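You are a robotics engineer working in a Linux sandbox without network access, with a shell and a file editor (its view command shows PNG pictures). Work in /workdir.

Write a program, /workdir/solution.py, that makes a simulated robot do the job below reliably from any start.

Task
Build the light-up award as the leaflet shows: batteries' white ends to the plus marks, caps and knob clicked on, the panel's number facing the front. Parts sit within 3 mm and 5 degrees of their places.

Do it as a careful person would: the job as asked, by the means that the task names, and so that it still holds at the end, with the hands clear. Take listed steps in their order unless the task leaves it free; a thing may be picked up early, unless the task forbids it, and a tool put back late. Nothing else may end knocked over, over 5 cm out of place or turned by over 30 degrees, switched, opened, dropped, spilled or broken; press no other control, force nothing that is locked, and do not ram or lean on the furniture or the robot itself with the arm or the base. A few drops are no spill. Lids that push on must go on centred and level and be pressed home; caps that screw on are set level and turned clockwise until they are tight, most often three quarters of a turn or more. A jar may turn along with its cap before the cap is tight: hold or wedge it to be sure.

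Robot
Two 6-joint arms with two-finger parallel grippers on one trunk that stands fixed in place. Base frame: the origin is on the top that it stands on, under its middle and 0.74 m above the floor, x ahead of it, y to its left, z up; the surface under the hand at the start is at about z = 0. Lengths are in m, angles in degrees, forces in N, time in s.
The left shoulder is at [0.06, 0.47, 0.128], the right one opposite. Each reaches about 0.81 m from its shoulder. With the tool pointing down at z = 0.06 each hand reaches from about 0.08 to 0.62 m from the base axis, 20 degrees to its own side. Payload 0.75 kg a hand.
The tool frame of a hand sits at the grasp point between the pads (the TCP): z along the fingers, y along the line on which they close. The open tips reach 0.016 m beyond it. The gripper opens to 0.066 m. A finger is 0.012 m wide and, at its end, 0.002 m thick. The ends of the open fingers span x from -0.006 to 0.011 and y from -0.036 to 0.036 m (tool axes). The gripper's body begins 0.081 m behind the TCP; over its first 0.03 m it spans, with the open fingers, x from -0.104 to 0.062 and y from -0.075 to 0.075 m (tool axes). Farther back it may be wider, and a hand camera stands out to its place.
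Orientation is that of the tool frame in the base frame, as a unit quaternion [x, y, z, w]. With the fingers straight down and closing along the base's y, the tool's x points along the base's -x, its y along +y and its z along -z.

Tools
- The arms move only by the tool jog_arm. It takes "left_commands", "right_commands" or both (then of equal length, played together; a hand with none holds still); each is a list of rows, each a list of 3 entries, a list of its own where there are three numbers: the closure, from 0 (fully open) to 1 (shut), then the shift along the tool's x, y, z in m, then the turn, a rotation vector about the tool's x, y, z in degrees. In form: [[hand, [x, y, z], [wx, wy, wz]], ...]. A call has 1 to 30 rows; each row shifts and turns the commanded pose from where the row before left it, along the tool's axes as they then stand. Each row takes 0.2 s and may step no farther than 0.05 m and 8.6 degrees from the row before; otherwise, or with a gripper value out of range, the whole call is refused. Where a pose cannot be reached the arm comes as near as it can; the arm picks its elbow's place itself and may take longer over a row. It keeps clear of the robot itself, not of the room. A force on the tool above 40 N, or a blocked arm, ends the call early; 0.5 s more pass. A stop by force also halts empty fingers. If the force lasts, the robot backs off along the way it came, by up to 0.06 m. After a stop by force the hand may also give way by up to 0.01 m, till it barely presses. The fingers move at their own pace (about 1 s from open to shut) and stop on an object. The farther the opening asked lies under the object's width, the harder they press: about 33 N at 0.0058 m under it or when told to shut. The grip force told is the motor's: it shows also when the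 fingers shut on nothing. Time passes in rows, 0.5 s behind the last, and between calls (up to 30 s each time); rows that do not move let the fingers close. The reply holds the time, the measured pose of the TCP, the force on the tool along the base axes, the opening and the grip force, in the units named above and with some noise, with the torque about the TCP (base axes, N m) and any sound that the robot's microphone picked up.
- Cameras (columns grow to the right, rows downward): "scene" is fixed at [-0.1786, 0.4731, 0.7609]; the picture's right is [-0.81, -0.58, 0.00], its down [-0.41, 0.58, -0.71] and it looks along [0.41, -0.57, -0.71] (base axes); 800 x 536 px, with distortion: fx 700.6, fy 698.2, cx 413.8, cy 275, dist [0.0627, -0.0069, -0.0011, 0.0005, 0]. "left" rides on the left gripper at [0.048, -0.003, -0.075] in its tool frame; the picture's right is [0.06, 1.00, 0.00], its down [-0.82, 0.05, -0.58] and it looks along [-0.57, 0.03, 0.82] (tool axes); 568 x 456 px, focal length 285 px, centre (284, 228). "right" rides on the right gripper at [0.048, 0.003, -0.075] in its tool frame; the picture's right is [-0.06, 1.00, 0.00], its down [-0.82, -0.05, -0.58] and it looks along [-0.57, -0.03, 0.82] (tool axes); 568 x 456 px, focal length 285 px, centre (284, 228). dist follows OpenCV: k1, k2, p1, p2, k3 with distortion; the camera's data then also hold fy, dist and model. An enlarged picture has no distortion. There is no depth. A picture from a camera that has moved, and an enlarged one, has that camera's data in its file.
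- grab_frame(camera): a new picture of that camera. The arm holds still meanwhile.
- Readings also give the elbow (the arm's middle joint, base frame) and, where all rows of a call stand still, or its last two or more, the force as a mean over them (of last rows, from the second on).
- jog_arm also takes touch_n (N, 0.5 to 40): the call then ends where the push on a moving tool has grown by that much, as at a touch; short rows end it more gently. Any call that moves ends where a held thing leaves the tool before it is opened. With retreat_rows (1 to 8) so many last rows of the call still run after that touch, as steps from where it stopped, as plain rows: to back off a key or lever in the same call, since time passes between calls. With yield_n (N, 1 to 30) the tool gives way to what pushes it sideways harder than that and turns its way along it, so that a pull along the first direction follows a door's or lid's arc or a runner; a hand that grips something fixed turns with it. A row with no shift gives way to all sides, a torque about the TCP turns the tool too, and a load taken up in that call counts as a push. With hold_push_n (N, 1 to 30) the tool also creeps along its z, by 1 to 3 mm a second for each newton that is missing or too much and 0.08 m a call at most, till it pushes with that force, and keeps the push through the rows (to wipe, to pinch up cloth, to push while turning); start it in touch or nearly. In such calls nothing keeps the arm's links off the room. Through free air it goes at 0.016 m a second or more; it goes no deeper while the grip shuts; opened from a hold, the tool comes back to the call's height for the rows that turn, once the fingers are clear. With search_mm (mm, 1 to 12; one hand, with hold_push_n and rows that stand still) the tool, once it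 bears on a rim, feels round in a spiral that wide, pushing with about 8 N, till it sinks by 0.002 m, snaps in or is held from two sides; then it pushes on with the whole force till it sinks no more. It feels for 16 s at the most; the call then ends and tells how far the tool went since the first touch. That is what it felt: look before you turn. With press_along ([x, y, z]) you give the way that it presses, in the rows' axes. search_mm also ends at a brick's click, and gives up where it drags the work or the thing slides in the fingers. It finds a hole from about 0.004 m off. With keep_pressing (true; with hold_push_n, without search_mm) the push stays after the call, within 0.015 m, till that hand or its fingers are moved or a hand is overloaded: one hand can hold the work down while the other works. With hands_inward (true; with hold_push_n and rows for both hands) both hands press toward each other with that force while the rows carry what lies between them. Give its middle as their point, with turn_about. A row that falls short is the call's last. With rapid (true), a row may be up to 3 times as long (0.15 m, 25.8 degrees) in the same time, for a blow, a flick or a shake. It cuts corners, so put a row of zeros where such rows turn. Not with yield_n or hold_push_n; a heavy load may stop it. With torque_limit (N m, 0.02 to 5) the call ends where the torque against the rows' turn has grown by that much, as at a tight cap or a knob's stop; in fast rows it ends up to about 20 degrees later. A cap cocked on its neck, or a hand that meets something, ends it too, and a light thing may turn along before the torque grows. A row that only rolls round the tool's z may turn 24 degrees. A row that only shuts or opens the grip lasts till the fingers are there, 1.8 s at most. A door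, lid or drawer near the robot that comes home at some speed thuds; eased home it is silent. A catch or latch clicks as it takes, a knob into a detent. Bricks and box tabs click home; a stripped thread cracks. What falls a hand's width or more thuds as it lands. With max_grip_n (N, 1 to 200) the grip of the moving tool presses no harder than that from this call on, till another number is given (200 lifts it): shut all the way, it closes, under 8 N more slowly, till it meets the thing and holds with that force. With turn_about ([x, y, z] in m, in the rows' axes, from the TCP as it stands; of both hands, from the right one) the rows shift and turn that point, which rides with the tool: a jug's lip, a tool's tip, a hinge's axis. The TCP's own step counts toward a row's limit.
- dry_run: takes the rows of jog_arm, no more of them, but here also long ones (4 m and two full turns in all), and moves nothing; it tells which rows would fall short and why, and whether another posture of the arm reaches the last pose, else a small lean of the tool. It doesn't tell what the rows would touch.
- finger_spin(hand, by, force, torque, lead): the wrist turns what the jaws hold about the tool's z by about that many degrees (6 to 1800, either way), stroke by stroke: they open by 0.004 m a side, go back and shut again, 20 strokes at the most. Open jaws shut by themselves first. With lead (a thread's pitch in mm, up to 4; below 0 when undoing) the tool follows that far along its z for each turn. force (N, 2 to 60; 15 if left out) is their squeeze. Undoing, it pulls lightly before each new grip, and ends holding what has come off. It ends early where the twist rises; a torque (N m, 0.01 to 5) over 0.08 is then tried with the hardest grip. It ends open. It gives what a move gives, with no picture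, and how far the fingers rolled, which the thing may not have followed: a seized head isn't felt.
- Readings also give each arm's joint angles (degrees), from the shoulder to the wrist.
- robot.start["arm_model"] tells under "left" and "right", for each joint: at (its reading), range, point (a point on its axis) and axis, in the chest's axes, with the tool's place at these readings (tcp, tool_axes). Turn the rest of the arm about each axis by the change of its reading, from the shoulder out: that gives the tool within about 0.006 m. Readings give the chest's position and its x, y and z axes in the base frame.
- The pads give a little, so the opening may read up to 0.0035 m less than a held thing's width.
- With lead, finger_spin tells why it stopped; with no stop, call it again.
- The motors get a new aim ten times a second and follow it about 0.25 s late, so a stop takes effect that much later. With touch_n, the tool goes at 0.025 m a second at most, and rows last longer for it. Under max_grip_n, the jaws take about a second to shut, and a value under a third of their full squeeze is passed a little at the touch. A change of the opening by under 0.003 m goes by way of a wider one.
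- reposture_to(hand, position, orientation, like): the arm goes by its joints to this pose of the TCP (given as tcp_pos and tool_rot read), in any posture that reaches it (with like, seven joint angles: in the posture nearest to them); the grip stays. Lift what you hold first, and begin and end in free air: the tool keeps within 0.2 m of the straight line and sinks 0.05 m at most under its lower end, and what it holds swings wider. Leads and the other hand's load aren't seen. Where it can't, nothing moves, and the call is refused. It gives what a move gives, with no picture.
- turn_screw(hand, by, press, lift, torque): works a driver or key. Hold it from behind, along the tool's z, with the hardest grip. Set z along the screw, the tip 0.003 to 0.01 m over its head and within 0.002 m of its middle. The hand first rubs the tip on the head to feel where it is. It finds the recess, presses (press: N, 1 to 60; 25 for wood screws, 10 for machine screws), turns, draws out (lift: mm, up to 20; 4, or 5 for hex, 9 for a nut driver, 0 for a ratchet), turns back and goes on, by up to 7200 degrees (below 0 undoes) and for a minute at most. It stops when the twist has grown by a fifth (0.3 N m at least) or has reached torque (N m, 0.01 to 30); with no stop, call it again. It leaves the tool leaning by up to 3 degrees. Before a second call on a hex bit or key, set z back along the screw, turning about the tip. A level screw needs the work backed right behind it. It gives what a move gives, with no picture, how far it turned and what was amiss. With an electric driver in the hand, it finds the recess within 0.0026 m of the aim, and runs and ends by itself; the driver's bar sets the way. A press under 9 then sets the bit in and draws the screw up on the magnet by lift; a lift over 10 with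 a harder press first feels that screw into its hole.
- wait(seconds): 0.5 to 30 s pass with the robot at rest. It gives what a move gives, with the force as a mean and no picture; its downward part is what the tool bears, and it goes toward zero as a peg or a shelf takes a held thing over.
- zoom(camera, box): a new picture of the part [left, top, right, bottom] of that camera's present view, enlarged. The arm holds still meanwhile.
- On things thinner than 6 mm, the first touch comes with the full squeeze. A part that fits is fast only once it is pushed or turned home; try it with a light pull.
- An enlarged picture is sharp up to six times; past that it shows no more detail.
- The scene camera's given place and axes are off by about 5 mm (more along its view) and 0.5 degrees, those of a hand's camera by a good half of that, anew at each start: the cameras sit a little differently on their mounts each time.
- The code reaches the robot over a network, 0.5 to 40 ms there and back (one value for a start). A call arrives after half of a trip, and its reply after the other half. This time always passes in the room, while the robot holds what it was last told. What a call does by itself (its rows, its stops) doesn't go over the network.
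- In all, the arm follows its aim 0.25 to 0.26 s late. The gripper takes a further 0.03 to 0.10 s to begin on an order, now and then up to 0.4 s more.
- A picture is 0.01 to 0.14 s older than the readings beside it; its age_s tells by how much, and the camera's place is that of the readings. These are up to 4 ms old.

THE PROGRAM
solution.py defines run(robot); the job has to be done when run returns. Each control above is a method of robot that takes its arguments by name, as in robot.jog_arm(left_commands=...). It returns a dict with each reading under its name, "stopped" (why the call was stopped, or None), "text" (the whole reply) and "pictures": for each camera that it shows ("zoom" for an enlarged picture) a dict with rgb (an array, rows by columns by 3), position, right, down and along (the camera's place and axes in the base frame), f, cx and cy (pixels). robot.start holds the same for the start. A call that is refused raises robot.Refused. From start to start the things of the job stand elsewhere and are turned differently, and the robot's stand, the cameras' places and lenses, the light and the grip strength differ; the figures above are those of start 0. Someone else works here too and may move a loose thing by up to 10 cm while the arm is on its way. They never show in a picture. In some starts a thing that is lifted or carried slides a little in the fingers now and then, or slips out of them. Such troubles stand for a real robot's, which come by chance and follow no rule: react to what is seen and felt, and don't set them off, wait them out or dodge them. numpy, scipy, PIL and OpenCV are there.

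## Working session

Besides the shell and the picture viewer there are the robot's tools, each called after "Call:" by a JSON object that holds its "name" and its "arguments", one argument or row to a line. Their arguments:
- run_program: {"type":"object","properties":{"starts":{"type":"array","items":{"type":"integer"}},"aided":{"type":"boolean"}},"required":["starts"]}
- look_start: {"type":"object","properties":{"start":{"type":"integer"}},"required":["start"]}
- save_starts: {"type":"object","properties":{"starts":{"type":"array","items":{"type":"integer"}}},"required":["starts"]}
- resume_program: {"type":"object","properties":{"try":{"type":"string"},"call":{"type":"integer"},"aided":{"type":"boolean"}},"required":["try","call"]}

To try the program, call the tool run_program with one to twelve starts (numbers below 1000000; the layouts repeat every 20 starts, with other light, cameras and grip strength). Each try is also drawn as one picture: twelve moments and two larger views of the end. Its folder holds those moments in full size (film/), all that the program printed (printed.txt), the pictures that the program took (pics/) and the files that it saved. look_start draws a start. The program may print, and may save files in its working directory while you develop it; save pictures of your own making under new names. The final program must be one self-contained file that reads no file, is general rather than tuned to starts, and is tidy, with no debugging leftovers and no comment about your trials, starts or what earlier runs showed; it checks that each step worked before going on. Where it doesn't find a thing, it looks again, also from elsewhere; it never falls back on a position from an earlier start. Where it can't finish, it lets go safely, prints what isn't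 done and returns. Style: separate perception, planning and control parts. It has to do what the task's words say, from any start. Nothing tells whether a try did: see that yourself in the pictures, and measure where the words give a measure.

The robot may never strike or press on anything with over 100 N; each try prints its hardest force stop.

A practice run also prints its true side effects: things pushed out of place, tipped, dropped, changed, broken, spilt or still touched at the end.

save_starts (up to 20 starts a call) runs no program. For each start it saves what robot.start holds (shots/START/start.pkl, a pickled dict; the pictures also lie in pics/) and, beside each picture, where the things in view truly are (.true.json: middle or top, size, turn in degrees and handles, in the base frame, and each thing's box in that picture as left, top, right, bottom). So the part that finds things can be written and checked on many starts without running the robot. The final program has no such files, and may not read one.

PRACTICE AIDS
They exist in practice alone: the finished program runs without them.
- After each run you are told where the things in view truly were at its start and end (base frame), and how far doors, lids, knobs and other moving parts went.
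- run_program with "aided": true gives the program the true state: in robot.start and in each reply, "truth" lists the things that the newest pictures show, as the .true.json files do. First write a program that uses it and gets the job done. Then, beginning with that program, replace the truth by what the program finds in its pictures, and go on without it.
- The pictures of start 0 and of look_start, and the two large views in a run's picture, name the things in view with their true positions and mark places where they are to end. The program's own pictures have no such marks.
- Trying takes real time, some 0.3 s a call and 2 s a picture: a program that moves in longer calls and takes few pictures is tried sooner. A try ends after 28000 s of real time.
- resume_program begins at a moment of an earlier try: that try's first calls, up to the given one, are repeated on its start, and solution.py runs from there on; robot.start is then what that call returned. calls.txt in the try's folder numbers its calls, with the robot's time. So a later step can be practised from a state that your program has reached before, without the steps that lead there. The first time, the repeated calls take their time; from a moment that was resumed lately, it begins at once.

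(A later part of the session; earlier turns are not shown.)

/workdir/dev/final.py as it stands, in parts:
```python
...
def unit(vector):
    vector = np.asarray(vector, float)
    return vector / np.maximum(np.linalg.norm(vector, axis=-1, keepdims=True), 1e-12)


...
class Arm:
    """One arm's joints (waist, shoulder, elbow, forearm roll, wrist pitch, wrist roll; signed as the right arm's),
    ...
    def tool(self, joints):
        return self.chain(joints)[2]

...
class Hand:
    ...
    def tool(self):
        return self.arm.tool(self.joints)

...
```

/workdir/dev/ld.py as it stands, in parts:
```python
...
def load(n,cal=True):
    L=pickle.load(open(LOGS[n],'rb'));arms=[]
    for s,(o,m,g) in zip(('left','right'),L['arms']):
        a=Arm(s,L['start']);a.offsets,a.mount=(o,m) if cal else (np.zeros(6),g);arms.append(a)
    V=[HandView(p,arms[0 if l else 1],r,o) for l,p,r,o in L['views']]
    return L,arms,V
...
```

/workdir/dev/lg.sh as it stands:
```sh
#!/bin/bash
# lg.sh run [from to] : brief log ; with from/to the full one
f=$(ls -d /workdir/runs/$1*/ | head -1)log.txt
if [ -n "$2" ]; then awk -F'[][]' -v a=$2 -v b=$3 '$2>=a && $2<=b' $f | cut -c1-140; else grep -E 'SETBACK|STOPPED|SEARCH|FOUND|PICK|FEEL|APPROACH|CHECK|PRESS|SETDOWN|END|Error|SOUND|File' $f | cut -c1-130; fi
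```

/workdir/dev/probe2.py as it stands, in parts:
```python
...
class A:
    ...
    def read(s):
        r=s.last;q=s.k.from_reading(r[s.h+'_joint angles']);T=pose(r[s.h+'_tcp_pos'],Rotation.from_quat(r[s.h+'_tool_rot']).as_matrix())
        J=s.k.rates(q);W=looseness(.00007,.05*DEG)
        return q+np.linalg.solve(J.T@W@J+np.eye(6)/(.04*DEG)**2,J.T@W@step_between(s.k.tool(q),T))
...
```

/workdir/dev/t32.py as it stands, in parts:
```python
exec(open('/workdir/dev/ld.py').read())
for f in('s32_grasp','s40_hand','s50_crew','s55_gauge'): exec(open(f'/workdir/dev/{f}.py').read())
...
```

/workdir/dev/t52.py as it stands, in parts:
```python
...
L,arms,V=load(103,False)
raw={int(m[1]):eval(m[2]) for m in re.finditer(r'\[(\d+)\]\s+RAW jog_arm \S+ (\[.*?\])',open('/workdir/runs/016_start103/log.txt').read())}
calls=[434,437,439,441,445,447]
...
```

```bash
cd /workdir/dev; cat s12_kinds.py
```

```text
def at(x=0, y=0, z=0, rotation=None):
    return pose(np.array([x, y, z]) * MM, rotation)


class Kind:
    """A kind of thing: its drawing, its look from above as (paint, outline) patches, the yaws at which that look is
    sought, and the poses in which the thing rests on the ground under it."""

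    def __init__(self, name, shape, patches, yaws, rests):
        self.name, self.shape, self.patches, self.rests = name, shape, patches, rests
        self.yaws = np.array(yaws) * DEG
        corners = shape.corners()
        self.middle = (corners.min(axis=0) + corners.max(axis=0)) / 2
        self.radius = np.linalg.norm(corners - self.middle, axis=1).max()


class Part(Kind):
    """A kind of part of the kit.

    twins: the turns that leave the part as it is; seats: where it belongs, in the base's frame; lead_in: how far above
    its seat it first meets it; play: how far off it still goes in there, along x and y (mm) and about x, y and z
    (degrees); push: the force that sends it home; clicks: whether it is heard to snap in."""

    def __init__(self, *look, grips, twins, seats, lead_in, play, push, clicks=False):
        super().__init__(*look)
        self.grips = sorted(grips, key=lambda grip: grip.cost)
        self.twins, self.seats, self.lead_in = twins, seats, lead_in * MM
        self.play, self.push, self.clicks = play, push, clicks
        self.skin = self.shape.skin(8 * MM)
        self.foot, self.top = (np.r_[self.middle[:2], end(self.skin[:, 2])] for end in (min, max))


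# The tool's pose in the part's frame, the part's width there, and the openings for taking it and for letting it go.
Grip = collections.namedtuple('Grip', 'tool width taking leaving cost')


def pinches(width, depth, along=0, centre=(0, 0), yaw=90, gap=14, cost=0.0):
    """Grips from above with the fingertips at a depth and some way toward the camera, leaning by various tilts."""
    return [Grip(at(*centre, depth + 5 * abs(math.sin(tilt * DEG)), rot_z((yaw + side) * DEG) @ DOWN)
                 @ at(along, rotation=rot_y(tilt * DEG)) @ pose(-FINGERTIPS),
                 width * MM, (width + gap) * MM, (width + 0.6 * gap) * MM, cost + (tilt / 20) ** 2)
            for side in (0, 180) for tilt in (0, -10, 10, -20, 20, -28, 28, -35, 35, -42, 42)]


AS_IT_IS, HALF_TURN = at(), at(rotation=rot_z(math.pi))
ANY_YAW = [at(rotation=rot_z(yaw * DEG)) for yaw in range(0, 360, 15)]
BAR_ON_ITS_SIDE, BAR_UPSIDE_DOWN = at(-8, 0, 7, rot_y(90 * DEG)), at(0, 0, 16, rot_y(180 * DEG))

BASE_KIND = Kind('base', BASE, [('walnut', rectangle(-51, 51, -95, 95))], range(0, 180, 5), [AS_IT_IS, HALF_TURN])
LEAFLET = Kind('leaflet', draw_leaflet(), [('paper', rectangle(4, 14, -210, 210))], range(-30, 31, 2), [AS_IT_IS])
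STAND = Kind('stand', draw_stand(), [('pine', rectangle(-14, 14, -60, 60))], range(0, 180, 10), [AS_IT_IS])
ROD = Kind('LED bar', draw_rod(), [('white', rectangle(-7, 7, -60, 60))], range(0, 180, 6), [AS_IT_IS])
BAR = Part('LED bar', draw_bar(), [], [0], [AS_IT_IS],
           grips=pinches(14, 4, 12) + pinches(14, 4, 32, cost=0.5) + pinches(14, 4, -25, cost=2)
           + pinches(14, 4, 48, cost=2),
           twins=[AS_IT_IS, HALF_TURN], seats=[at(18, 0, FLOOR)], lead_in=6.5, play=(1, 1, 3, 5, 1), push=10)
BATTERY = Part('battery', draw_battery(), [('teal', rectangle(-7, 7, -9, 25)), ('white', rectangle(-7, 7, -24, -9))],
               range(0, 360, 12), [at(z=7.25)],
               grips=pinches(14.5, -4.5) + pinches(50.5, -4.5, yaw=0, cost=1) + pinches(14.5, -4.5, 15, cost=1)
               + pinches(14.5, -4.5, -15, cost=1),
               twins=[AS_IT_IS], seats=[at(-18, 27.5, 17.25), at(-18, -27.5, 17.25)], lead_in=10.5,
               play=(1, 1.1, 5, 6, 3), push=14, clicks=True)
COVER = Part('cover', draw_cover(), [('pine', rectangle(-51, 51, -95, 95))], range(0, 180, 5),
             [at(z=6), at(z=6) @ HALF_TURN],
             grips=pinches(24, 10.5, centre=(18, 0)), twins=[AS_IT_IS], seats=[at(z=RIM)], lead_in=16,
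             play=(1, 1, 3, 4, 0.7), push=12)
CAP = Part('cap', draw_cap(), [('brass', circle(0, 0, 9.5))], [0], [AS_IT_IS],
           grips=pinches(19, 3.5), twins=ANY_YAW, seats=[at(*post, 36) for post in POSTS], lead_in=8,
           play=(0.7, 0.7, 5, 5, 60), push=22, clicks=True)
KNOB = Part('knob', draw_knob(), [('dark', circle(0, 0, 11.4))], [0], [AS_IT_IS],
            grips=pinches(22.8, 5), twins=ANY_YAW, seats=[at(*SHAFT, 36)], lead_in=9,
            play=(0.7, 0.7, 5, 5, 60), push=22, clicks=True)
PANEL = Part('panel', draw_panel(), [], [0], [AS_IT_IS],
             grips=pinches(6, 85, gap=30), twins=[AS_IT_IS], seats=[at(18, 0, 22)], lead_in=28,
             play=(0.55, 0.85, 4, 4, 0.7), push=7)
ORDER = (BAR, BATTERY, COVER, CAP, KNOB, PANEL)
SOUGHT_AS = {BAR: ROD, PANEL: STAND}


class Thing:
    """Something on the table: its place, whether that is sure, and its seat in the base's frame once it is built in."""

    def __init__(self, kind):
        self.kind, self.place, self.sure, self.seat = kind, None, False, None


class Bench:
    """All that is known of the table."""

    def __init__(self):
        self.base, self.leaflet, self.stand = Thing(BASE_KIND), Thing(LEAFLET), Thing(STAND)
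        self.parts = [Thing(kind) for kind in ORDER for _ in kind.seats]
        self.casts = {}

    def of_kind(self, kind):
        return [thing for thing in self.parts if thing.kind is kind]

    @property
    def covered(self):
        return self.of_kind(COVER)[0].seat is not None

    def placed(self, but=()):
        """The shapes of all known things, each with its pose."""
        return [(thing.kind.shape, thing.place) for thing in [self.base, self.leaflet, self.stand] + self.parts
                if thing.place is not None and thing not in but]

    def solids(self, but=()):
        board = [] if self.base.place is None else [(BOARD_SHAPE, self.base.place)]
        return [(TABLE, AS_IT_IS), (TRUNK, AS_IT_IS)] + board + self.placed(but)

    def screens(self):
        """What is left out of the pictures when things are sought."""
        return [(TRUNK, AS_IT_IS)] + ([] if self.leaflet.place is None else [(LEAFLET.shape, self.leaflet.place)])

    def ground(self, flat):
        """The height of the table, the board or the base at each point."""
        if self.base.place is None:
            return np.full(flat.shape[:-1], BOARD_TOP)
        x, y = np.moveaxis((flat - self.base.place[:2, 3]) @ self.base.place[:2, :2], -1, 0) / MM
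        on_board = (x > BOARD[0]) & (x < BOARD[1]) & (y > BOARD[2]) & (y < BOARD[3])
        on_base = (np.abs(x) < 51) & (np.abs(y) < 95)
        return BOARD_TOP * on_board + (RIM + 8 if self.covered else 2 * FLOOR) * MM * on_base

    def grounded(self, kind, place):
        """A roughly measured pose, set level on the ground; the cover may lean on a rail and is left as it is."""
        if kind is COVER:
            return place
        ground = self.ground(place[:2, 3]) if kind is not LEAFLET else 0.0
        return pose([*place[:2, 3], ground], rot_z(heading(place[:3, 1]) - math.pi / 2)) @ kind.rests[0]
```

```bash
cd /workdir/dev; cat ld.py; ./lg.sh 025_start151 356 390 | grep -v '^\[[0-9]*\]     '
```

```text
import pickle,glob,time
for f in('s00_head','s05_kin','s10_kit','s11_parts','s12_kinds','s20_fit','s22_find','s25_cal','s30_plan'): exec(open(f'/workdir/dev/{f}.py').read())
np.set_printoptions(precision=2,suppress=True,linewidth=200)
LOGS={int(p.split('start')[1].split('/')[0]):p for p in sorted(glob.glob('/workdir/runs/00[89]_start*/log.pkl'))}
def load(n,cal=True):
    L=pickle.load(open(LOGS[n],'rb'));arms=[]
    for s,(o,m,g) in zip(('left','right'),L['arms']):
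        a=Arm(s,L['start']);a.offsets,a.mount=(o,m) if cal else (np.zeros(6),g);arms.append(a)
    V=[HandView(p,arms[0 if l else 1],r,o) for l,p,r,o in L['views']]
    return L,arms,V
def overlay(view,items,blockers=(),scale=1,im=None):
    if im is None: im=cv2.resize(view.rgb[...,::-1],None,fx=scale,fy=scale,interpolation=cv2.INTER_CUBIC)
    for k,(sh,pl) in enumerate(items):
        s=EdgeSamples(view,sh,pl,blockers)
        for u in s.pixels: cv2.circle(im,tuple((((u+.5)*scale-.5)*16).round().astype(int).tolist()),12,[(0,255,0),(255,0,255),(255,255,0),(0,0,255)][k%4],-1,cv2.LINE_AA,4)
    return im
def mont(ims,cols,sc=1,out='/tmp/m.png'):
    ims=[cv2.resize(i,None,fx=sc,fy=sc,interpolation=cv2.INTER_AREA if sc<1 else cv2.INTER_CUBIC) for i in ims]
    h=max(i.shape[0] for i in ims);w=max(i.shape[1] for i in ims);M=np.zeros(((len(ims)+cols-1)//cols*h,cols*w,3),np.uint8)
    for k,i in enumerate(ims):
        r,c=divmod(k,cols);M[r*h:r*h+i.shape[0],c*w:c*w+i.shape[1]]=i if i.ndim==3 else i[...,None]
    cv2.imwrite(out,M)
def truth_guesses(L):
    tb=[t for t in L['truth'] if t['name']=='light kit board'][0]['centre'];d=L['base'][:3,3]-[tb[0]-.02,tb[1],.015]
    out=[]
    for t in L['truth']:
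        c=np.array(t['centre'])+d;y=t['yaw']*DEG+math.pi/2;n=t['name']
        if n=='led bar': out.append((n,BAR,[pose(c,rot_z(y)@rot_y(r))@pose([0,0,-.008]) for r in((0,) if t['tilt']<45 else (math.pi/2,-math.pi/2))]))
        if n=='teal battery': out.append((n,BATTERY,[pose(c,rot_z(y+r)) for r in(0,math.pi)]))
        if n=='slotted cover': out.append((n,COVER,[pose(c-[0,0,.011],rot_z(y+r)) for r in(0,math.pi)]))
        if n=='dome cap': out.append((n,CAP,[pose(c-[0,0,.007])]))
        if n=='dimmer knob': out.append((n,KNOB,[pose(c-[0,0,.008])]))
        if n=='light base': out.append((n,BASE_KIND,[L['base']]))
        if n=='light-up award leaflet': out.append((n,LEAFLET,[pose([*c[:2],0],rot_z(y))@pose([-.0965,0,0])]))
        if n=='engraved panel': out.append(('stand',STAND,[pose([*c[:2],.015])]))
    return out
SH=dict(rod=ROD.shape,bar=BAR.shape,battery=BATTERY.shape,cover=COVER.shape,cap=CAP.shape,knob=KNOB.shape,panel=PANEL.shape,base=BASE,stand=STAND.shape,leaflet=LEAFLET.shape,hand=HAND,link=LINK,f1=FINGERS[1]);SH['f-1']=FINGERS[-1];SH.update({'pin%d'%i:p for i,p in enumerate(PIN_SHAPES)})
def lfit(run,n):
    d=pickle.load(open(f'/workdir/runs/{run}/fits/{n:03d}.pkl','rb'))
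    v=View(cv2.imdecode(d['png'],1),d['camera'],d['focal'],d['centre'],source=d['source'])
    if d['tool'] is not None:
        v.tool=d['tool'];v.add_riders(fingers_at(inverse(v.camera)@v.tool,d['opening']))
    d['view']=v;d['blockers']=[(SH[s],p) for s,p in d['blockers']];return d
def crop(im,view,pts,scale,m=15):
    u=view.project(pts)*scale;a=np.maximum(u.min(0)-m*scale,0).astype(int);b=(u.max(0)+m*scale).astype(int);return im[a[1]:b[1],a[0]:b[0]]
[360]   fit#67 cover sup 0.86 n 573 d [1.3 0.3 0.5 0.1 0.3 0.2] sd [0.11 0.16 0.18]
[360]   fit#68 panel sup 0.71 n 344 d [-1.7 -1.8  1.1  0.  -0.2 -0.2] sd [0.12 0.3  0.11]
[360]   SEEN [-0.61 -1.03 51.29  0.66 -0.35 -0.27]
[362]   aimed [-0.37  0.32 -0.49  0.38 -0.05  0.02]
[369]   fit#69 cover sup 0.77 n 573 d [-0.2  0.1 -0.2 -0.   0.1  0. ] sd [0.11 0.16 0.18]
[369]   fit#70 panel sup 0.75 n 344 d [-0.4 -0.1 -0.3  0.   0.  -0.1] sd [0.12 0.32 0.14]
[369]   SEEN [ 0.26 -0.54 34.38 -0.68 -0.31 -0.08]
[372] FEEL True 3 [-0.29  0.18  3.68  0.19  0.05  0.15]
[384] APPROACH True left 0.4
[387]   fit#71 cover sup 0.72 n 577 d [ 2.2  4.6 -3.2 -0.  -0.6  0.1] sd [0.1  0.18 0.18]
[387]   fit#72 panel sup 0.77 n 254 d [-1.8 -5.2  3.5  0.3  0.6 -0.1] sd [0.2  0.51 0.22]
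[387]   SEEN [-1.78 -5.21  3.54  0.33  0.56 -0.08]
[387] CHECK panel [-1.13 -5.6   3.54  0.33  0.56 -0.08]
[390]   fit#73 cover sup 0.74 n 577 d [-0.   0.  -0.1  0.  -0.  -0. ] sd [0.1  0.17 0.18]
[390]   fit#74 panel sup 0.74 n 272 d [-1.8 -5.3  3.6  0.3  0.6 -0.1] sd [0.19 0.49 0.22]
[390]   SEEN [-1.78 -5.33  3.58  0.25  0.56 -0.11]
[390] CHECK panel [-1.13 -5.62  3.58  0.25  0.56 -0.11]
[390] SETBACK it is not down in its seat
[390] INSTALL panel [18.  0. 22.] cpu 36
```

```bash
cd /workdir/dev; cat s20_fit.py; grep -n "def draw_panel" -A22 s11_parts.py
```

```text
# ======================================================================================================================
# Perception: pictures, and fitting a shape's edges to them
# ======================================================================================================================

class View:
    """A picture without distortion, and the pose of its camera (x right, y down, z along the view)."""

    def __init__(self, rgb, camera, focal, centre, valid=None, riders=(), source='scene'):
        self.rgb, self.camera, self.focal, self.centre = rgb, camera, focal, np.asarray(centre, float)
        self.source = source
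        self.size = np.array(rgb.shape[1::-1])
        self.valid = np.ones(rgb.shape[:2], bool) if valid is None else valid
        self.riders = list(riders)       # shapes that stand in the way, placed in the camera's frame
        self.tones = cv2.GaussianBlur(rgb.astype(np.float32) + 25, (0, 0), 0.7)

    @classmethod
    def of(cls, picture, camera=None):
        if camera is None:
            camera = camera_pose(picture)
        rgb, centre = picture['rgb'], np.array([picture['cx'], picture['cy']]) - PIXEL_MIDDLE
        if picture.get('dist') is not None:
            lens = np.array([[picture['f'], 0, centre[0]], [0, picture.get('fy', picture['f']), centre[1]], [0, 0, 1]])
            square = lens.copy()
            square[1, 1] = picture['f']
            rgb = cv2.undistort(rgb, lens, np.asarray(picture['dist'], float), None, square)
        return cls(rgb, camera, picture['f'], centre)

    @property
    def eye(self):
        return self.camera[:3, 3]

    def add_riders(self, riders):
        self.riders = self.riders + riders
        covered = np.zeros(self.valid.shape, np.uint8)
        for shape, place in riders:
            for solid in shape.solids:
                points = solid.ahead_of(place, 3 * MM)
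                if len(points) > 2:
                    pixels = np.clip(self.centre + self.focal * points[:, :2] / points[:, 2:], -2e4, 2e4)
                    cv2.fillConvexPoly(covered, cv2.convexHull(pixels.astype(np.int32)), 1)
        self.valid = self.valid & (cv2.dilate(covered, np.ones((5, 5), np.uint8)) == 0)

    def without(self, placed):
        """The same view with the placed shapes masked out."""
        view = copy.copy(self)
        view.add_riders([(shape, inverse(self.camera) @ place) for shape, place in placed])
        return view

    def hidden(self, points, blockers=()):
        """Which points lie behind the riders or the given placed shapes."""
        hidden = np.zeros(len(points), bool)
        for shape, place in [(shape, self.camera @ place) for shape, place in self.riders] + list(blockers):
            local = inverse(place)
            eye, local_points = apply(local, self.eye), apply(local, points)
            for solid in shape.solids:
                hidden |= solid.hides(eye, local_points, 0.4 * MM)
        return hidden

    def project(self, points):
        local = apply(inverse(self.camera), points)
        return self.centre + self.focal * local[..., :2] / np.maximum(local[..., 2:], 1e-4)

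    def rays(self, pixels):
        flat = (np.asarray(pixels, float) - self.centre) / self.focal
        return unit(np.concatenate([flat, np.ones_like(flat[..., :1])], axis=-1)) @ self.camera[:3, :3].T

    def on_level(self, pixels, height):
        rays = self.rays(pixels)
        return self.eye + rays * (height - self.eye[2]) / np.minimum(rays[..., 2:], -1e-3)

    def frames(self, pixels, border=2):
        return ((pixels >= border) & (pixels <= self.size - 1 - border)).all(axis=-1)

    def shows(self, pixels, border=2):
        column, row = np.moveaxis(np.clip(pixels, 0, self.size - 1).round().astype(int), -1, 0)
        return self.frames(pixels, border) & self.valid[row, column]

    def pixel_size(self, point):
        return max((point - self.eye) @ self.camera[:3, 2], 1 * MM) / self.focal

    def coarser(self, point, pixel_size):
        """The picture scaled down until a pixel covers about that much at a point."""
        factor = round(pixel_size / self.pixel_size(point))
        if factor < 2:
            return self
        columns, rows = self.size // factor
        rgb = cv2.resize(self.rgb[:rows * factor, :columns * factor], (columns, rows), interpolation=cv2.INTER_AREA)
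        return View(rgb, self.camera, self.focal / factor, (self.centre + 0.5) / factor - 0.5,
                    self.valid[::factor, ::factor][:rows, :columns], self.riders, self.source)

    def sample(self, pixels, image=None):
        pixels = np.asarray(pixels, np.float32)
        grid = pixels.reshape(-1, pixels.shape[-2], 2)
        found = cv2.remap(self.tones if image is None else image, grid, None, cv2.INTER_LINEAR,
                          borderMode=cv2.BORDER_REPLICATE)
        return found.reshape(pixels.shape[:-1] + (-1,))

    def aimed_at(self, point, pixel_size, half):
        """The picture as a camera at the same place would take it, looking straight at a point."""
        ray = point - self.eye
        camera = pose(self.eye, turn_onto(self.camera[:3, 2], ray) @ self.camera[:3, :3])
        focal = np.linalg.norm(ray) / pixel_size
        grid = np.moveaxis(np.mgrid[-half:half + 1, -half:half + 1][::-1], 0, -1) / focal
        pixels = self.project(apply(camera, np.concatenate([grid, np.ones_like(grid[..., :1])], axis=-1)))
        shrink = self.focal / focal
        source = cv2.GaussianBlur(self.rgb, (0, 0), 0.4 * shrink) if shrink > 1.5 else self.rgb
        return View(self.sample(pixels, source), camera, focal, (half, half), self.shows(pixels, 1))


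PIXEL_MIDDLE = 0.5


def camera_pose(picture):
    axes = np.c_[picture['right'], picture['down'], picture['along']]
    return pose(picture['position'], Rotation.from_matrix(axes).as_matrix())


class EdgeSamples:
    """Points on the edges of a placed shape that a view should show, with their pixels and image normals."""

    def __init__(self, view, shape, place, blockers=(), apart=0.0):
        edges = shape.seen_edges(apply(inverse(place), view.eye))
        edges = edges[view.frames(view.project(apply(place, edges[:, :3])), 3)]
        edges = edges[~view.hidden(apply(place, edges[:, :3]), blockers)]
        pixels = view.project(apply(place, edges[:, :3]))
        along = view.project(apply(place, edges[:, :3] + 0.1 * MM * edges[:, 3:6])) - pixels
        keep = np.unique((pixels / apart).round(), axis=0, return_index=True)[1] if apart else slice(None)
        self.points, self.pixels, self.weights = edges[keep, :3], pixels[keep], edges[keep, 13]
        self.along = unit(along[keep])
        self.across = self.along[:, ::-1] * [1, -1]

    def find_edges(self, view, reach):
        """For each point: how far across the edge the picture's best edge lies (pixels), and its contrast."""
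        offsets = np.arange(-reach - 2, reach + 3)
        profile = sum(view.sample((self.pixels + side * self.along)[:, None] + offsets[:, None] * self.across[:, None])
                      for side in (-1.5, 0, 1.5)) / 3
        slope = np.linalg.norm(profile[:, 2:] - profile[:, :-2], axis=2)
        before, middle, after = slope[:, :-2], slope[:, 1:-1], slope[:, 2:]
        contrast = middle / profile[:, 2:-2].mean(axis=2)
        peaks = (middle >= before) & (middle > after) & (contrast > FAINT_EDGE)
        merit = peaks * np.sqrt(np.minimum(contrast, 0.6)) * np.exp(-(offsets[2:-2] / reach) ** 2)
        best = np.arange(len(merit)), merit.argmax(axis=1)
        fine = (before[best] - after[best]) / np.minimum(2 * (before[best] - 2 * middle[best] + after[best]), -1e-6)
        return offsets[2:-2][best[1]] + np.clip(fine, -0.5, 0.5), contrast[best] * peaks[best]


FAINT_EDGE = 0.06


class Fit:
    """A fitted pose, the share of the shape's edges that were found there, and how well they pin the pose down."""

    def __init__(self, place, support, count, information):
        self.place, self.support, self.count, self.information = place, support, count, information

    def spread(self):
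        return np.sqrt(np.diag(np.linalg.inv(self.information)))


def looseness(shift, tilt):
    """The information matrix of a guess that is good to so many metres and radians, along its own axes."""
    return np.diag(1 / np.r_[np.broadcast_to(shift, 3), np.broadcast_to(tilt, 3)] ** 2)


def edge_rates(view, samples, place):
    """How many pixels each sample moves across its edge for a unit step of the shape, in its own axes."""
    to_camera = inverse(view.camera) @ place
    local = apply(to_camera, samples.points)
    depthward = -(samples.across * local[:, :2]).sum(axis=1) / local[:, 2]
    by_shift = (np.c_[samples.across, depthward] * view.focal / local[:, 2:]) @ to_camera[:3, :3]
    return np.c_[by_shift, np.cross(samples.points, by_shift)]


def fit_shape(views, shape, start, belief, trust, blockers=(), reaches=(6, 4, 3, 2, 2)):
    """Moves a shape from its start until its edges lie on those of the views, held softly to a believed pose."""
    place, information, found, expected = start, trust, 0.0, 0.0
    for reach in reaches:
        rates, misses, weights, expected = [np.zeros((0, 6))], [[]], [[]], 0.0
        for view in views:
            samples = EdgeSamples(view, shape, place, blockers)
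            if len(samples.points):
                miss, contrast = samples.find_edges(view, reach)
                rates.append(edge_rates(view, samples, place))
                misses.append(miss)
                weights.append(samples.weights * np.minimum(contrast / (3 * FAINT_EDGE), 1))
                expected += samples.weights.sum()
        rates, misses, weights = np.vstack(rates), np.concatenate(misses), np.concatenate(weights)
        to_belief, step = step_between(place, belief), np.zeros(6)
        for _ in range(4):
            robust = weights / (1 + ((misses - rates @ step) / (0.4 * reach)) ** 2) ** 2
            scaled = rates * (robust / (0.5 + 0.25 * reach) ** 2)[:, None]
            information = trust + scaled.T @ rates
            step = np.linalg.solve(information, trust @ to_belief + scaled.T @ misses)
        place = stepped(place, step)
        found = weights[np.abs(misses - rates @ step) < 1.2].sum()
    return Fit(place, found / max(expected, 1.0), expected, information)


def search_shape(view, shape, guesses, reach, pixel_size, blockers=(), keep=3):
    """Slides each guessed pose over the picture, up to a reach in metres; gives the best poses with their scores."""
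    corners = apply(guesses[0], shape.corners())
    middle = corners.mean(axis=0)
    slide = int(reach / pixel_size)
    half = slide + int(1.15 * np.linalg.norm(corners - middle, axis=1).max() / pixel_size) + 4
    crop = view.aimed_at(middle, pixel_size, half)
    slopes = [cv2.Sobel(np.log(crop.tones), -1, *order, scale=0.25) for order in ((1, 0), (0, 1))]
    total = np.sqrt((slopes[0] ** 2 + slopes[1] ** 2).sum(axis=2)) + 1e-6
    usable = cv2.erode(crop.valid.astype(np.uint8), np.ones((5, 5), np.uint8)) > 0
    answers = []
    for angle in np.arange(8) * math.pi / 8:
        slope = np.linalg.norm(slopes[0] * math.cos(angle) + slopes[1] * math.sin(angle), axis=2)
        answer = cv2.GaussianBlur((slope / total) ** 8 * total ** 2 / (total ** 2 + 0.15 ** 2), (0, 0), 0.9)
        answers.append(np.pad(np.where(usable, answer, 0.1).astype(np.float32), slide))
    results = []
    for guess in guesses:
        samples = EdgeSamples(crop, shape, guess, blockers, apart=2.0)
        bins = (np.arctan2(samples.across[:, 1], samples.across[:, 0]) * 8 / math.pi).round().astype(int) % 8
        score = np.zeros((2 * slide + 1,) * 2, np.float32)
        for (column, row), index in zip(samples.pixels.round().astype(int), bins):
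            score += answers[index][row:row + 2 * slide + 1, column:column + 2 * slide + 1]
        score /= max(len(bins), 10)
        for _ in range(2):
            row, column = np.unravel_index(score.argmax(), score.shape)
            swing = turn_onto(crop.camera[:3, 2], crop.rays(crop.centre + [column - slide, row - slide]))
            results.append((float(score[row, column]), pose(view.eye, swing) @ pose(-view.eye) @ guess, guess))
            cv2.circle(score, (int(column), int(row)), 4, 0, -1)
    return sorted(results, key=lambda result: -result[0])[:keep]


def match_shape(view, shape, guesses, reach, trust, blockers=(), tries=3):
    """Finds a shape near one of the guessed poses: by sliding, then by a coarse fit, then by a fine one."""
    middle = apply(guesses[0], shape.corners().mean(axis=0))
    pixel_size = max(0.4 * shape.spacing * MM, view.pixel_size(middle))
    coarse = view.coarser(middle, pixel_size)
    fits = []
    for _, start, guess in search_shape(view, shape, guesses, reach, pixel_size, blockers, tries):
        fits.append((fit_shape([coarse], shape, start, guess, trust, blockers, reaches=(6, 4, 3, 2, 2)), guess))
    fit, guess = max(fits, key=lambda pair: pair[0].support)
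    if coarse is view:
        return fit
    fine = fit_shape([view.coarser(middle, pixel_size / 3)], shape, fit.place, guess, trust, blockers, (5, 3, 3))
    return Fit(fine.place, fit.support, fit.count, fine.information)
49:def draw_panel():
50-    shape, face = Shape(3, see_through=True), UPRIGHT_FACE
51-    shape.prism(np.vstack([[(-50, 0), (50, 0)], circle(0, 84, 50, 48)[:25]]), -2.95, 2.95, frame=face)
52-    star = np.where(np.arange(10)[:, None] % 2, circle(0, 0, 10.8, 10), circle(0, 0, 27, 10))
53-    shape.ring(star @ rot_z(-math.pi / 2)[:2, :2] + [0, 95.7], 3.1, frame=face)
54-    shape.ring(rectangle(-36.2, 36.2, 35.5, 38.3), 3.1, frame=face)
55-    return shape
56-
57-
58-def draw_stand():
59-    shape = Shape(2.5)
60-    shape.prism(rectangle(-14, 14, -60, 60), 0, STAND_DEPTH)
61-    shape.ring(rectangle(-4, 4, -52.2, 52.2), STAND_DEPTH, pocket=True)
62-    return shape
63-
64-
65-def draw_leaflet():
66-    """Its frame stands under the middle of its lower edge; it leans back on a strut."""
67-    shape, face = Shape(8), rot_y(LEAFLET_LEAN) @ UPRIGHT_FACE
68-    shape.prism(rectangle(-210, 210, 0, 297), -1, 0, frame=face)
69-    top = face @ [0, 297, 0]
70-    shape.solids = [Solid(np.array([(x, y, z) for y in (-210, 210) for x, z in ((0.5, 0), top[::2], (195, 0))]) * MM)]
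71-    return shape
```

```bash
cd /workdir/dev; cat > /tmp/a.py <<'E'
import cv2,numpy as np
ims=[cv2.imread('/workdir/runs/025_start151/fits/%03d.jpg'%n) for n in (69,70,71,72)]
print([i.shape for i in ims])
cv2.imwrite('/tmp/m.png',np.vstack([np.hstack(ims[:2]),np.hstack(ims[2:])]))
E
python3 /tmp/a.py
```

```text
[(456, 568, 3), (456, 568, 3), (456, 568, 3), (456, 568, 3)]
```

View /tmp/m.png

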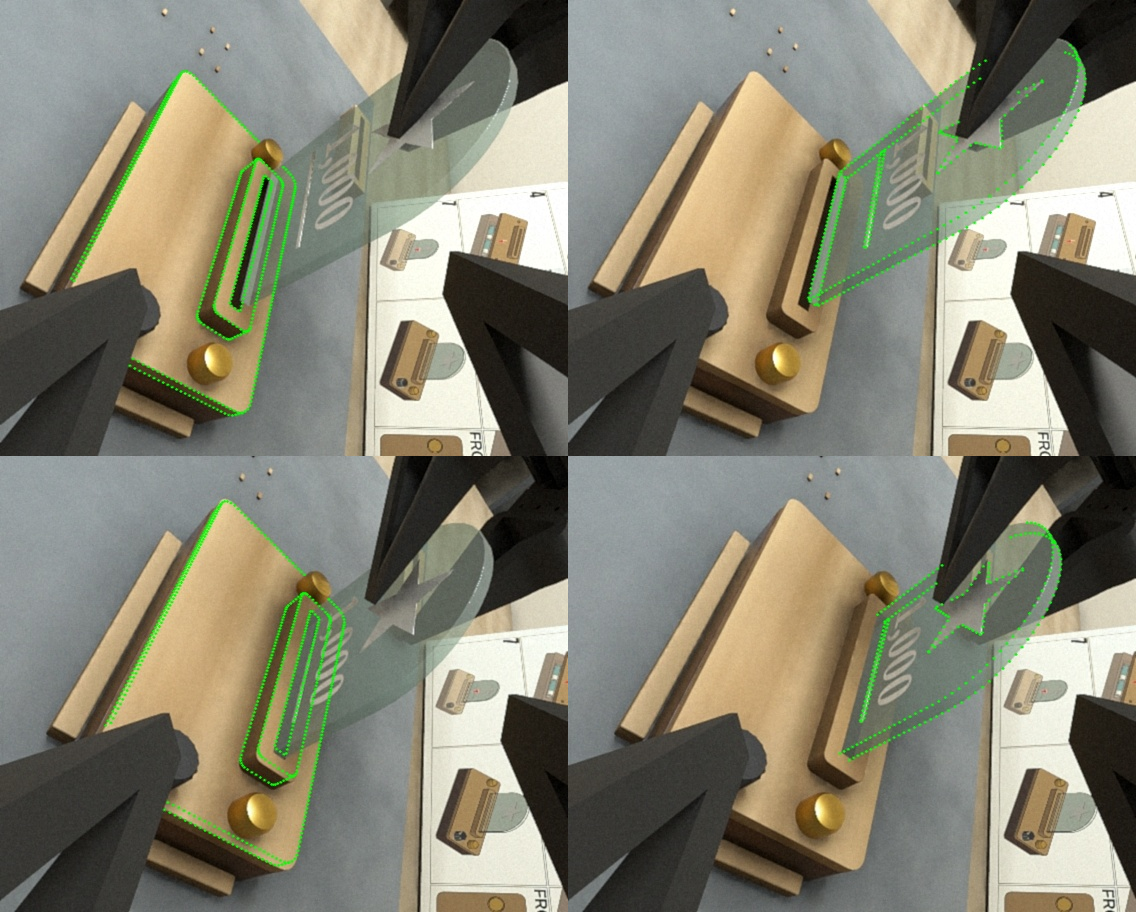

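```bash
cd /workdir/dev; ./lg.sh 025_start148 301 530 | grep -v '^\[[0-9]*\]     '; ./lg.sh 025_start148 322 356 | grep '^\[[0-9]*\]     '
```

```text
[301] PICK cap left final tilt 20 cost 1.2 [282.75 -96.62  15.  ]
[305]   fit#51 cap sup 0.96 n 119 d [ 1.4  2.  -1.2  0.2 -0.1  1.9] sd [0.04 0.12 0.19]
[307]   aimed [-0.2  -0.31 -0.68 -0.56  0.01 -0.04]
[313]   fit#52 cap sup 0.95 n 83 d [-0.7  0.8 -0.4 -0.   0.3  0. ] sd [0.06 0.18 0.16]
[313]   hold [ 6.06  0.11 20.88] up [-19.51   0.23]
[315]   fit#53 cap sup 0.94 n 83 d [ 0.1  0.1  0.   0.1 -0.2  0. ] sd [0.06 0.18 0.17]
[315]   hold [ 6.2   0.14 20.79] up [-19.63   0.09]
[316]   fit#54 cover sup 0.93 n 287 d [1.  0.8 0.4 0.1 0.2 0.1] sd [0.1  0.11 0.16]
[316]   REL [18.98 79.   70.2 ] [ -0.3  -0.4 -15. ]
[317]   fit#55 pin0 sup 0.88 n 86 d [-0.8 -1.4 -0.   0.  -0.   0. ] sd [0.04 0.1  0.14]
[319]   aimed [-0.13 -0.57  0.41 -0.12 -0.06  2.58]
[322]   fit#56 cap sup 0.94 n 83 d [-0.  -0.1 -0.1  0.   0.   0. ] sd [0.06 0.18 0.16]
[322]   hold [ 6.15  0.13 20.9 ] up [-19.64   0.13]
[355] FEEL False 33 [-0.45  0.33  0.17 -0.72 -1.25  0.24]
[355] APPROACH False left 7.8
[357]   fit#57 cap sup 0.96 n 83 d [ 0.1  0.4  0.1  2.6 -0.8 -0.1] sd [0.06 0.19 0.15]
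[357]   hold [ 6.5   0.1  20.65] up [-22.18   0.05]
[358]   fit#58 cover sup 0.90 n 261 d [ 0.1 -0.2  0.4  0.  -0.1 -0. ] sd [0.13 0.13 0.2 ]
[358]   REL [16.19 79.92 66.9 ] [  3.5   1.1 -15.6]
[359]   fit#59 pin0 sup 0.99 n 87 d [-0.8 -1.3 -0.   0.  -0.   0. ] sd [0.04 0.1  0.14]
[361]   aimed [-0.25 -0.58 -0.48 -0.13 -0.01  2.44]
[367]   fit#60 cap sup 0.95 n 83 d [-0.  -0.  -0.   0.1  0.1  0. ] sd [0.06 0.19 0.16]
[367]   hold [ 6.49  0.08 20.7 ] up [-22.21   0.15]
[378] FEEL False 11 [-0.1  -0.2   0.45 -0.13 -0.32  2.28]
[378] APPROACH False left 7.5
[380]   fit#61 cap sup 0.94 n 83 d [ 0.   0.1  0.   0.4 -0.1 -0. ] sd [0.06 0.19 0.15]
[380]   hold [ 6.56  0.1  20.62] up [-22.6    0.13]
[381]   fit#62 cover sup 0.91 n 255 d [-0.   0.2 -0.1  0.   0.   0. ] sd [0.12 0.14 0.19]
[381]   REL [16.64 78.66 67.94] [  0.6   0.5 -17.5]
[382]   fit#63 pin0 sup 0.98 n 87 d [-0.9 -1.3 -0.   0.  -0.   0. ] sd [0.04 0.11 0.14]
[385]   aimed [ 0.19 -0.3  -1.81  0.09 -0.08  3.06]
[389]   fit#64 cap sup 0.95 n 83 d [-0.  -0.  -0.   0.   0.1  0. ] sd [0.06 0.19 0.16]
[389]   hold [ 6.54  0.08 20.67] up [-22.59   0.19]
[423] FEEL False 34 [ 0.04  0.21  0.77 -2.17 -1.1  -2.48]
[423] APPROACH False left 7.2
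[425]   fit#65 cap sup 0.97 n 82 d [ 0.1  0.5  0.2  3.3 -0.8 -0.1] sd [0.06 0.2  0.14]
[425]   hold [ 6.96  0.09 20.28] up [-25.62   0.14]
[426]   fit#66 cover sup 0.93 n 287 d [-0.1 -0.3  0.1 -0.  -0.  -0.1] sd [0.12 0.14 0.18]
[426]   REL [15.9  79.54 67.24] [  5.6   1.3 -12.6]
[427]   fit#67 pin0 sup 0.99 n 86 d [-0.8 -1.4 -0.   0.  -0.   0. ] sd [0.03 0.11 0.14]
[429]   fit#68 cap sup 0.95 n 82 d [-0.  -0.  -0.  -0.   0.1  0. ] sd [0.06 0.2  0.14]
[429]   hold [ 6.94  0.07 20.32] up [-25.58   0.18]
[430]   fit#69 cover sup 0.92 n 281 d [0.1 0.3 0.  0.  0.  0. ] sd [0.12 0.14 0.17]
[430]   REL [18.06 77.75 70.02] [ -0.1  -0.2 -14.9]
[431]   fit#70 pin0 sup 0.98 n 86 d [-0.8 -1.4 -0.   0.  -0.   0. ] sd [0.04 0.12 0.14]
[433]   aimed [-0.1  -0.36  0.79 -0.24  0.19  2.35]
[437]   fit#71 cap sup 0.97 n 81 d [ 0. -0. -0. -0. -0. -0.] sd [0.06 0.2  0.14]
[437]   hold [ 6.94  0.08 20.33] up [-25.55   0.15]
[478] FEEL False 41 [-0.16  0.58  0.54  0.45 -0.39  3.99]
[478] APPROACH False left 7.5
[480]   fit#72 cap sup 0.98 n 83 d [ 0.1  0.3  0.   2.5 -1.  -0. ] sd [0.06 0.21 0.13]
[480]   hold [ 7.24  0.1  20.13] up [-27.91  -0.01]
[481]   fit#73 cover sup 0.92 n 242 d [-0.1 -0.3 -0.1  0.   0.  -0.1] sd [0.12 0.14 0.19]
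[481]   REL [15.85 78.7  67.94] [  2.7   0.1 -19.1]
[482]   fit#74 pin0 sup 0.99 n 87 d [-1.  -1.5 -0.1  0.  -0.   0. ] sd [0.04 0.12 0.14]
[484]   fit#75 cap sup 0.95 n 83 d [ 0. -0.  0. -0. -0.  0.] sd [0.06 0.21 0.13]
[484]   hold [ 7.24  0.11 20.13] up [-27.9   -0.05]
[485]   fit#76 cover sup 0.94 n 272 d [ 0.1  0.2 -0.  -0.1  0.  -0. ] sd [0.12 0.14 0.17]
[485]   REL [17.4  77.98 69.93] [ -0.1   0.1 -14.6]
[486]   fit#77 pin0 sup 0.98 n 86 d [-0.8 -1.4 -0.   0.  -0.   0. ] sd [0.04 0.13 0.14]
[489]   aimed [ 0.88 -0.31  1.68 -0.11 -0.19  1.28]
[493]   fit#78 cap sup 0.98 n 82 d [ 0.1  0.1  0.1 -0.1 -0.1 -0. ] sd [0.06 0.21 0.13]
[493]   hold [ 7.29  0.14 20.03] up [-27.89  -0.2 ]
[513] FEEL True 20 [ 0.04  0.48  4.19 -0.04  0.06  1.71]
[517] SOUND snap
[519] APPROACH True left -0.0
[522]   fit#79 cover sup 0.94 n 367 d [-0.2 -1.6  0.3  0.  -0.1  0.1] sd [0.08 0.11 0.13]
[522]   fit#80 cap sup 0.94 n 113 d [ 0.  -0.1 -0.2  0.1 -0.7  0.2] sd [0.12 0.4  0.47]
[522]   fit#81 cap sup 0.94 n 113 d [ 0.1  0.2 -7.8  0.  -0.7  0.1] sd [0.12 0.4  0.46]
[522] CHECK cap [-0.04 -0.09 -0.2   0.11 -0.69  0.21]
[522] INSTALL cap [ 18. -81.  36.] cpu 35
[524] PICK cap right final tilt 0 cost 0.2 [ 296.4  -238.24   15.  ]
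[527]   fit#82 cap sup 0.93 n 130 d [ 0.1  1.2  0.2 -0.3  0.1 -0.3] sd [0.04 0.07 0.21]
[529]   aimed [ 0.19  0.03 -1.4   0.22 -0.31  0.15]
[323]     l sink [377.2  85.4  83.1] b -3.6 w 17.8 part [17.4 80.1 45.9]
[324]     l correct [376.8  84.8  83.1] b -2.7 w 17.8 part [17.2 79.3 45.8]
[325]     l sink [376.7  84.9  81.3] b -2.8 w 17.8 part [17.1 79.5 44.1]
[326]     l sink [376.7  84.8  81.3] b -0.1 w 17.8 part [17.1 79.4 44.1]
[327]     l sink [376.8  84.7  81.4] b -0.8 w 17.8 part [17.1 79.4 44.1]
[328]     l sink [376.8  84.7  81.4] b 2.2 w 17.8 part [17.1 79.3 44.1]
[329]     l sink [376.9  84.6  81.3] b 4.6 w 17.8 part [17.2 79.2 44. ]
[330]     l sink [377.   84.4  81.3] b 5.6 w 17.8 part [17.3 79.  44. ]
[331]     l ease_off [377.   84.1  81.4] b 1.1 w 17.8 part [17.3 78.7 44.1]
[332]     l correct [378.   83.9  81.1] b 0.9 w 17.8 part [17.8 78.7 43.8]
[333]     l correct [377.6  83.7  81.2] b 2.4 w 17.8 part [17.9 78.3 44. ]
[334]     l correct [377.5  83.8  80.9] b 5.4 w 17.8 part [17.7 78.9 43.7]
[335]     l ease_off [377.4  83.9  81.2] b -2.1 w 17.8 part [17.6 79.  44. ]
[336]     l correct [376.2  83.7  81.1] b -2.9 w 17.8 part [16.6 78.8 43.9]
[337]     l correct [376.2  84.   81.1] b -2.6 w 17.8 part [16.4 79.2 43.9]
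[338]     l correct [376.3  84.2  81.1] b -0.9 w 17.8 part [16.7 79.4 43.9]
[339]     l sink [376.4  84.3  81. ] b 0.7 w 17.8 part [16.8 79.4 43.8]
[340]     l sink [376.5  84.3  81. ] b 2.1 w 17.8 part [16.9 79.4 43.8]
[341]     l sink [376.3  84.3  81. ] b 5.5 w 17.8 part [16.7 79.4 43.8]
[342]     l sink [375.8  84.3  80.9] b -1.0 w 17.8 part [16.2 79.5 43.7]
[343]     l correct [377.2  84.4  81.2] b 0.8 w 17.8 part [17.4 79.3 44. ]
[344]     l sink [377.3  84.5  81.2] b 1.5 w 17.8 part [17.5 79.3 44. ]
[345]     l sink [377.4  84.5  81.3] b 2.2 w 17.8 part [17.6 79.3 44. ]
[346]     l sink [377.4  84.4  81.3] b 3.5 w 17.8 part [17.5 79.2 44. ]
[347]     l sink [377.5  84.4  81.3] b 2.7 w 17.8 part [17.6 79.2 44. ]
[348]     l sink [377.5  84.4  81.1] b 5.3 w 17.8 part [17.6 79.2 43.9]
[349]     l ease_off [377.6  84.2  81.3] b 0.3 w 17.8 part [17.7 79.1 44. ]
[350]     l correct [377.5  84.1  81.2] b 1.2 w 17.8 part [17.7 79.  44. ]
[351]     l correct [377.2  84.1  81.3] b 1.7 w 17.8 part [17.6 78.9 44. ]
[352]     l correct [377.7  84.3  81.2] b 2.9 w 17.8 part [17.4 79.4 43.9]
[353]     l sink [377.7  84.4  81.2] b 2.6 w 17.8 part [17.4 79.4 43.9]
[354]     l sink [377.7  84.4  81.2] b 3.0 w 17.8 part [17.4 79.4 43.9]
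[355]     l sink [377.8  84.2  81.1] b 7.0 w 17.8 part [17.6 79.2 43.8]
[356]     l follow [376.5  86.  104. ] b -7.8 w 17.8 part [16.1 81.1 66.7]
```

```bash
cd /workdir/dev; cat > t70.py <<'E'
exec(open('/workdir/dev/ld.py').read())
import re,sys,os
def nums(s): return np.array([float(x) for x in re.findall(r'-?\d+\.?\d*(?:e-?\d+)?',s)])
for run in sorted(sum([glob.glob('/workdir/runs/%s*'%p) for p in sys.argv[1:]],[])):
    if not os.path.exists(run+'/hist.pkl'): continue
    H={(h[0]):h for h in pickle.load(open(run+'/hist.pkl','rb'))}
    d=pickle.load(open(sorted(glob.glob(run+'/snap_*.pkl'))[0],'rb'))
    arms={}
    for s,(o,m,x) in zip(('left','right'),d['hands']):
        a=Arm(s,d['start']);a.offsets,a.mount=o,m;arms[s]=a
    kind=None;rows=[]
    for line in open(run+'/log.txt'):
        m=re.match(r'\[(\d+)\] (.*)',line)
        if not m: continue
        c,t=int(m[1]),m[2]
        if t.startswith('INSTALL'):
            kind=t.split()[1];seat=nums(t[t.index('['):t.index(']')]);aim=seat.copy()
        if kind not in('cap','knob'): continue
        if t.startswith('PICK'): tilt=t.split('tilt')[1].split()[0]
        if ' pin' in t: aim=seat+nums(t[t.index('d [')+2:t.index('sd')])[:3]
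        if 'hold' in t and 'up' in t: up=nums(t[t.index('up'):])[0];rows=[]
        if ' part ' in t and c in H:
            p=nums(t[t.index('part'):]);b=nums(t[t.index(' b '):])[0];h=H[c];T=arms[h[1]].tool(h[4]+arms[h[1]].offsets)
            y=unit(T[:2,1]);x=np.array([-y[1],y[0]]);x*=np.sign(x@T[:2,0]);e=p-aim
            rows.append((e[:2]@x,e[:2]@y,e[2]-(8 if kind=='cap' else 9),b))
        if t.startswith('FEEL'):
            R=np.array(rows);blk=R[(R[:,2]>-.8)&(R[:,2]<1.5)&(R[:,3]>3.5)];i=np.argmax(R[:,2]<-1.2)
            print(run[-8:],kind,h[1][0],'up %3.0f'%up,t[5:13].split('[')[0],'| pass',(R[i-1:i+1,:3].round(1).tolist() if i else None),'| blocked',blk[:,:3].round(1).tolist()[:4])
E
python3 t70.py 024 025
```

```text
start120 cap r up  11 True 25  | pass [[0.6, -0.3, -0.4], [-2.0, -0.4, -3.4]] | blocked [[0.5, -0.1, -0.1], [1.1, 0.2, -0.5], [1.0, -0.1, -0.3], [0.8, 0.0, -0.2]]
start120 cap r up  -0 True 5  | pass [[-0.2, 0.2, -0.1], [0.6, 0.4, -3.6]] | blocked []
start120 knob r up  -1 True 5  | pass [[0.3, -0.1, -0.7], [1.1, -0.0, -2.8]] | blocked []
start126 cap r up   0 True 7  | pass [[0.2, -0.1, -1.1], [0.2, -0.1, -1.4]] | blocked []
start126 cap r up   0 True 4  | pass [[-0.2, 0.5, 0.4], [-0.4, -0.0, -2.2]] | blocked []
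start126 knob r up   1 True 10  | pass [[0.1, 0.4, -0.5], [0.2, 0.3, -2.2]] | blocked []
start141 cap r up   1 False 14 | pass None | blocked [[0.7, 0.5, 0.3], [0.8, 0.3, 0.3], [0.7, 0.3, 0.3], [0.3, 0.1, 0.3]]
start141 cap r up   2 True 20  | pass [[-0.0, -0.6, -0.9], [-0.1, -0.6, -1.4]] | blocked [[1.6, 0.6, -0.4]]
start141 cap r up   0 True 9  | pass [[0.3, 0.4, -0.7], [0.6, 0.6, -1.4]] | blocked []
start141 knob r up   0 True 7  | pass [[0.7, 0.0, -0.8], [-0.4, 0.1, -1.6]] | blocked []
start142 cap r up -10 True 6  | pass [[0.6, -0.2, -1.0], [-0.2, -0.3, -2.0]] | blocked []
start142 cap r up   1 True 5  | pass [[-0.1, -0.5, 2.0], [0.4, 0.1, -1.7]] | blocked []
start142 knob r up   0 True 5  | pass [[-0.1, -0.0, 1.0], [1.1, -0.2, -3.1]] | blocked []
start145 cap r up -10 True 6  | pass [[-0.6, -0.4, -0.5], [0.1, 0.4, -2.0]] | blocked []
start145 cap r up  -0 True 8  | pass [[0.3, -0.1, -1.1], [0.4, 0.4, -1.7]] | blocked []
start145 knob r up   1 True 7  | pass [[0.4, 0.2, -0.8], [0.0, -0.4, -1.3]] | blocked []
start147 cap r up  11 True 6  | pass [[1.0, 0.4, 0.0], [-1.3, -0.5, -2.2]] | blocked []
start147 cap r up   1 True 11  | pass [[-0.1, 0.3, -0.8], [-0.1, 0.2, -1.2]] | blocked []
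start147 knob r up   1 True 7  | pass [[0.0, 0.0, 0.2], [0.8, -0.1, -3.5]] | blocked []
start148 cap l up -20 False 33 | pass None | blocked [[-0.4, 0.1, 0.0], [-0.5, 0.3, 0.0], [-0.5, 0.7, -0.3], [-0.3, -0.4, -0.2]]
start148 cap l up -22 False 11 | pass None | blocked [[0.2, 0.0, -0.5]]
start148 cap l up -23 False 34 | pass None | blocked [[-0.2, 0.8, -0.1], [-0.2, 0.9, -0.1], [-0.5, 1.4, -0.4], [-0.5, 1.3, -0.8]]
start148 cap l up -26 False 41 | pass None | blocked [[-0.6, -0.3, -0.4], [-0.8, -0.5, -0.7], [-0.7, -0.5, -0.8], [-0.5, -0.5, -0.5]]
start148 cap l up -28 True 20  | pass [[1.2, 0.2, -1.0], [0.5, -0.1, -1.2]] | blocked []
start148 cap r up   1 True 9  | pass [[-0.1, 0.1, -0.7], [0.4, 0.6, -1.7]] | blocked []
start148 knob r up   1 True 5  | pass [[0.1, 0.9, 0.9], [-0.5, 0.3, -2.9]] | blocked []
start149 cap l up  -1 True 21  | pass [[-0.4, -0.5, -1.1], [-0.5, -0.5, -1.3]] | blocked []
start149 cap r up  10 True 10  | pass [[0.1, -0.0, -0.5], [-0.9, 0.1, -4.7]] | blocked [[1.4, -0.1, -0.1]]
start149 knob r up -11 True 10  | pass [[0.4, 0.1, -0.6], [0.6, 0.1, -2.3]] | blocked []
start150 cap r up   0 True 6  | pass [[-0.4, 0.3, -0.6], [-0.5, 0.1, -2.0]] | blocked []
start150 cap r up   1 True 14  | pass [[0.4, 0.3, -1.1], [0.4, 0.3, -1.3]] | blocked []
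start150 knob r up  -0 True 5  | pass [[-0.2, -0.2, 0.5], [0.8, -0.1, -2.9]] | blocked []
start151 cap r up   1 True 5  | pass [[-0.4, 0.2, -0.5], [-0.1, -0.5, -2.0]] | blocked []
start151 cap r up   0 True 7  | pass [[-0.4, -0.3, 0.5], [-0.1, -0.2, -2.3]] | blocked []
start151 knob r up  -0 True 7  | pass [[-0.1, 0.2, 0.1], [0.9, 0.2, -4.0]] | blocked []
```

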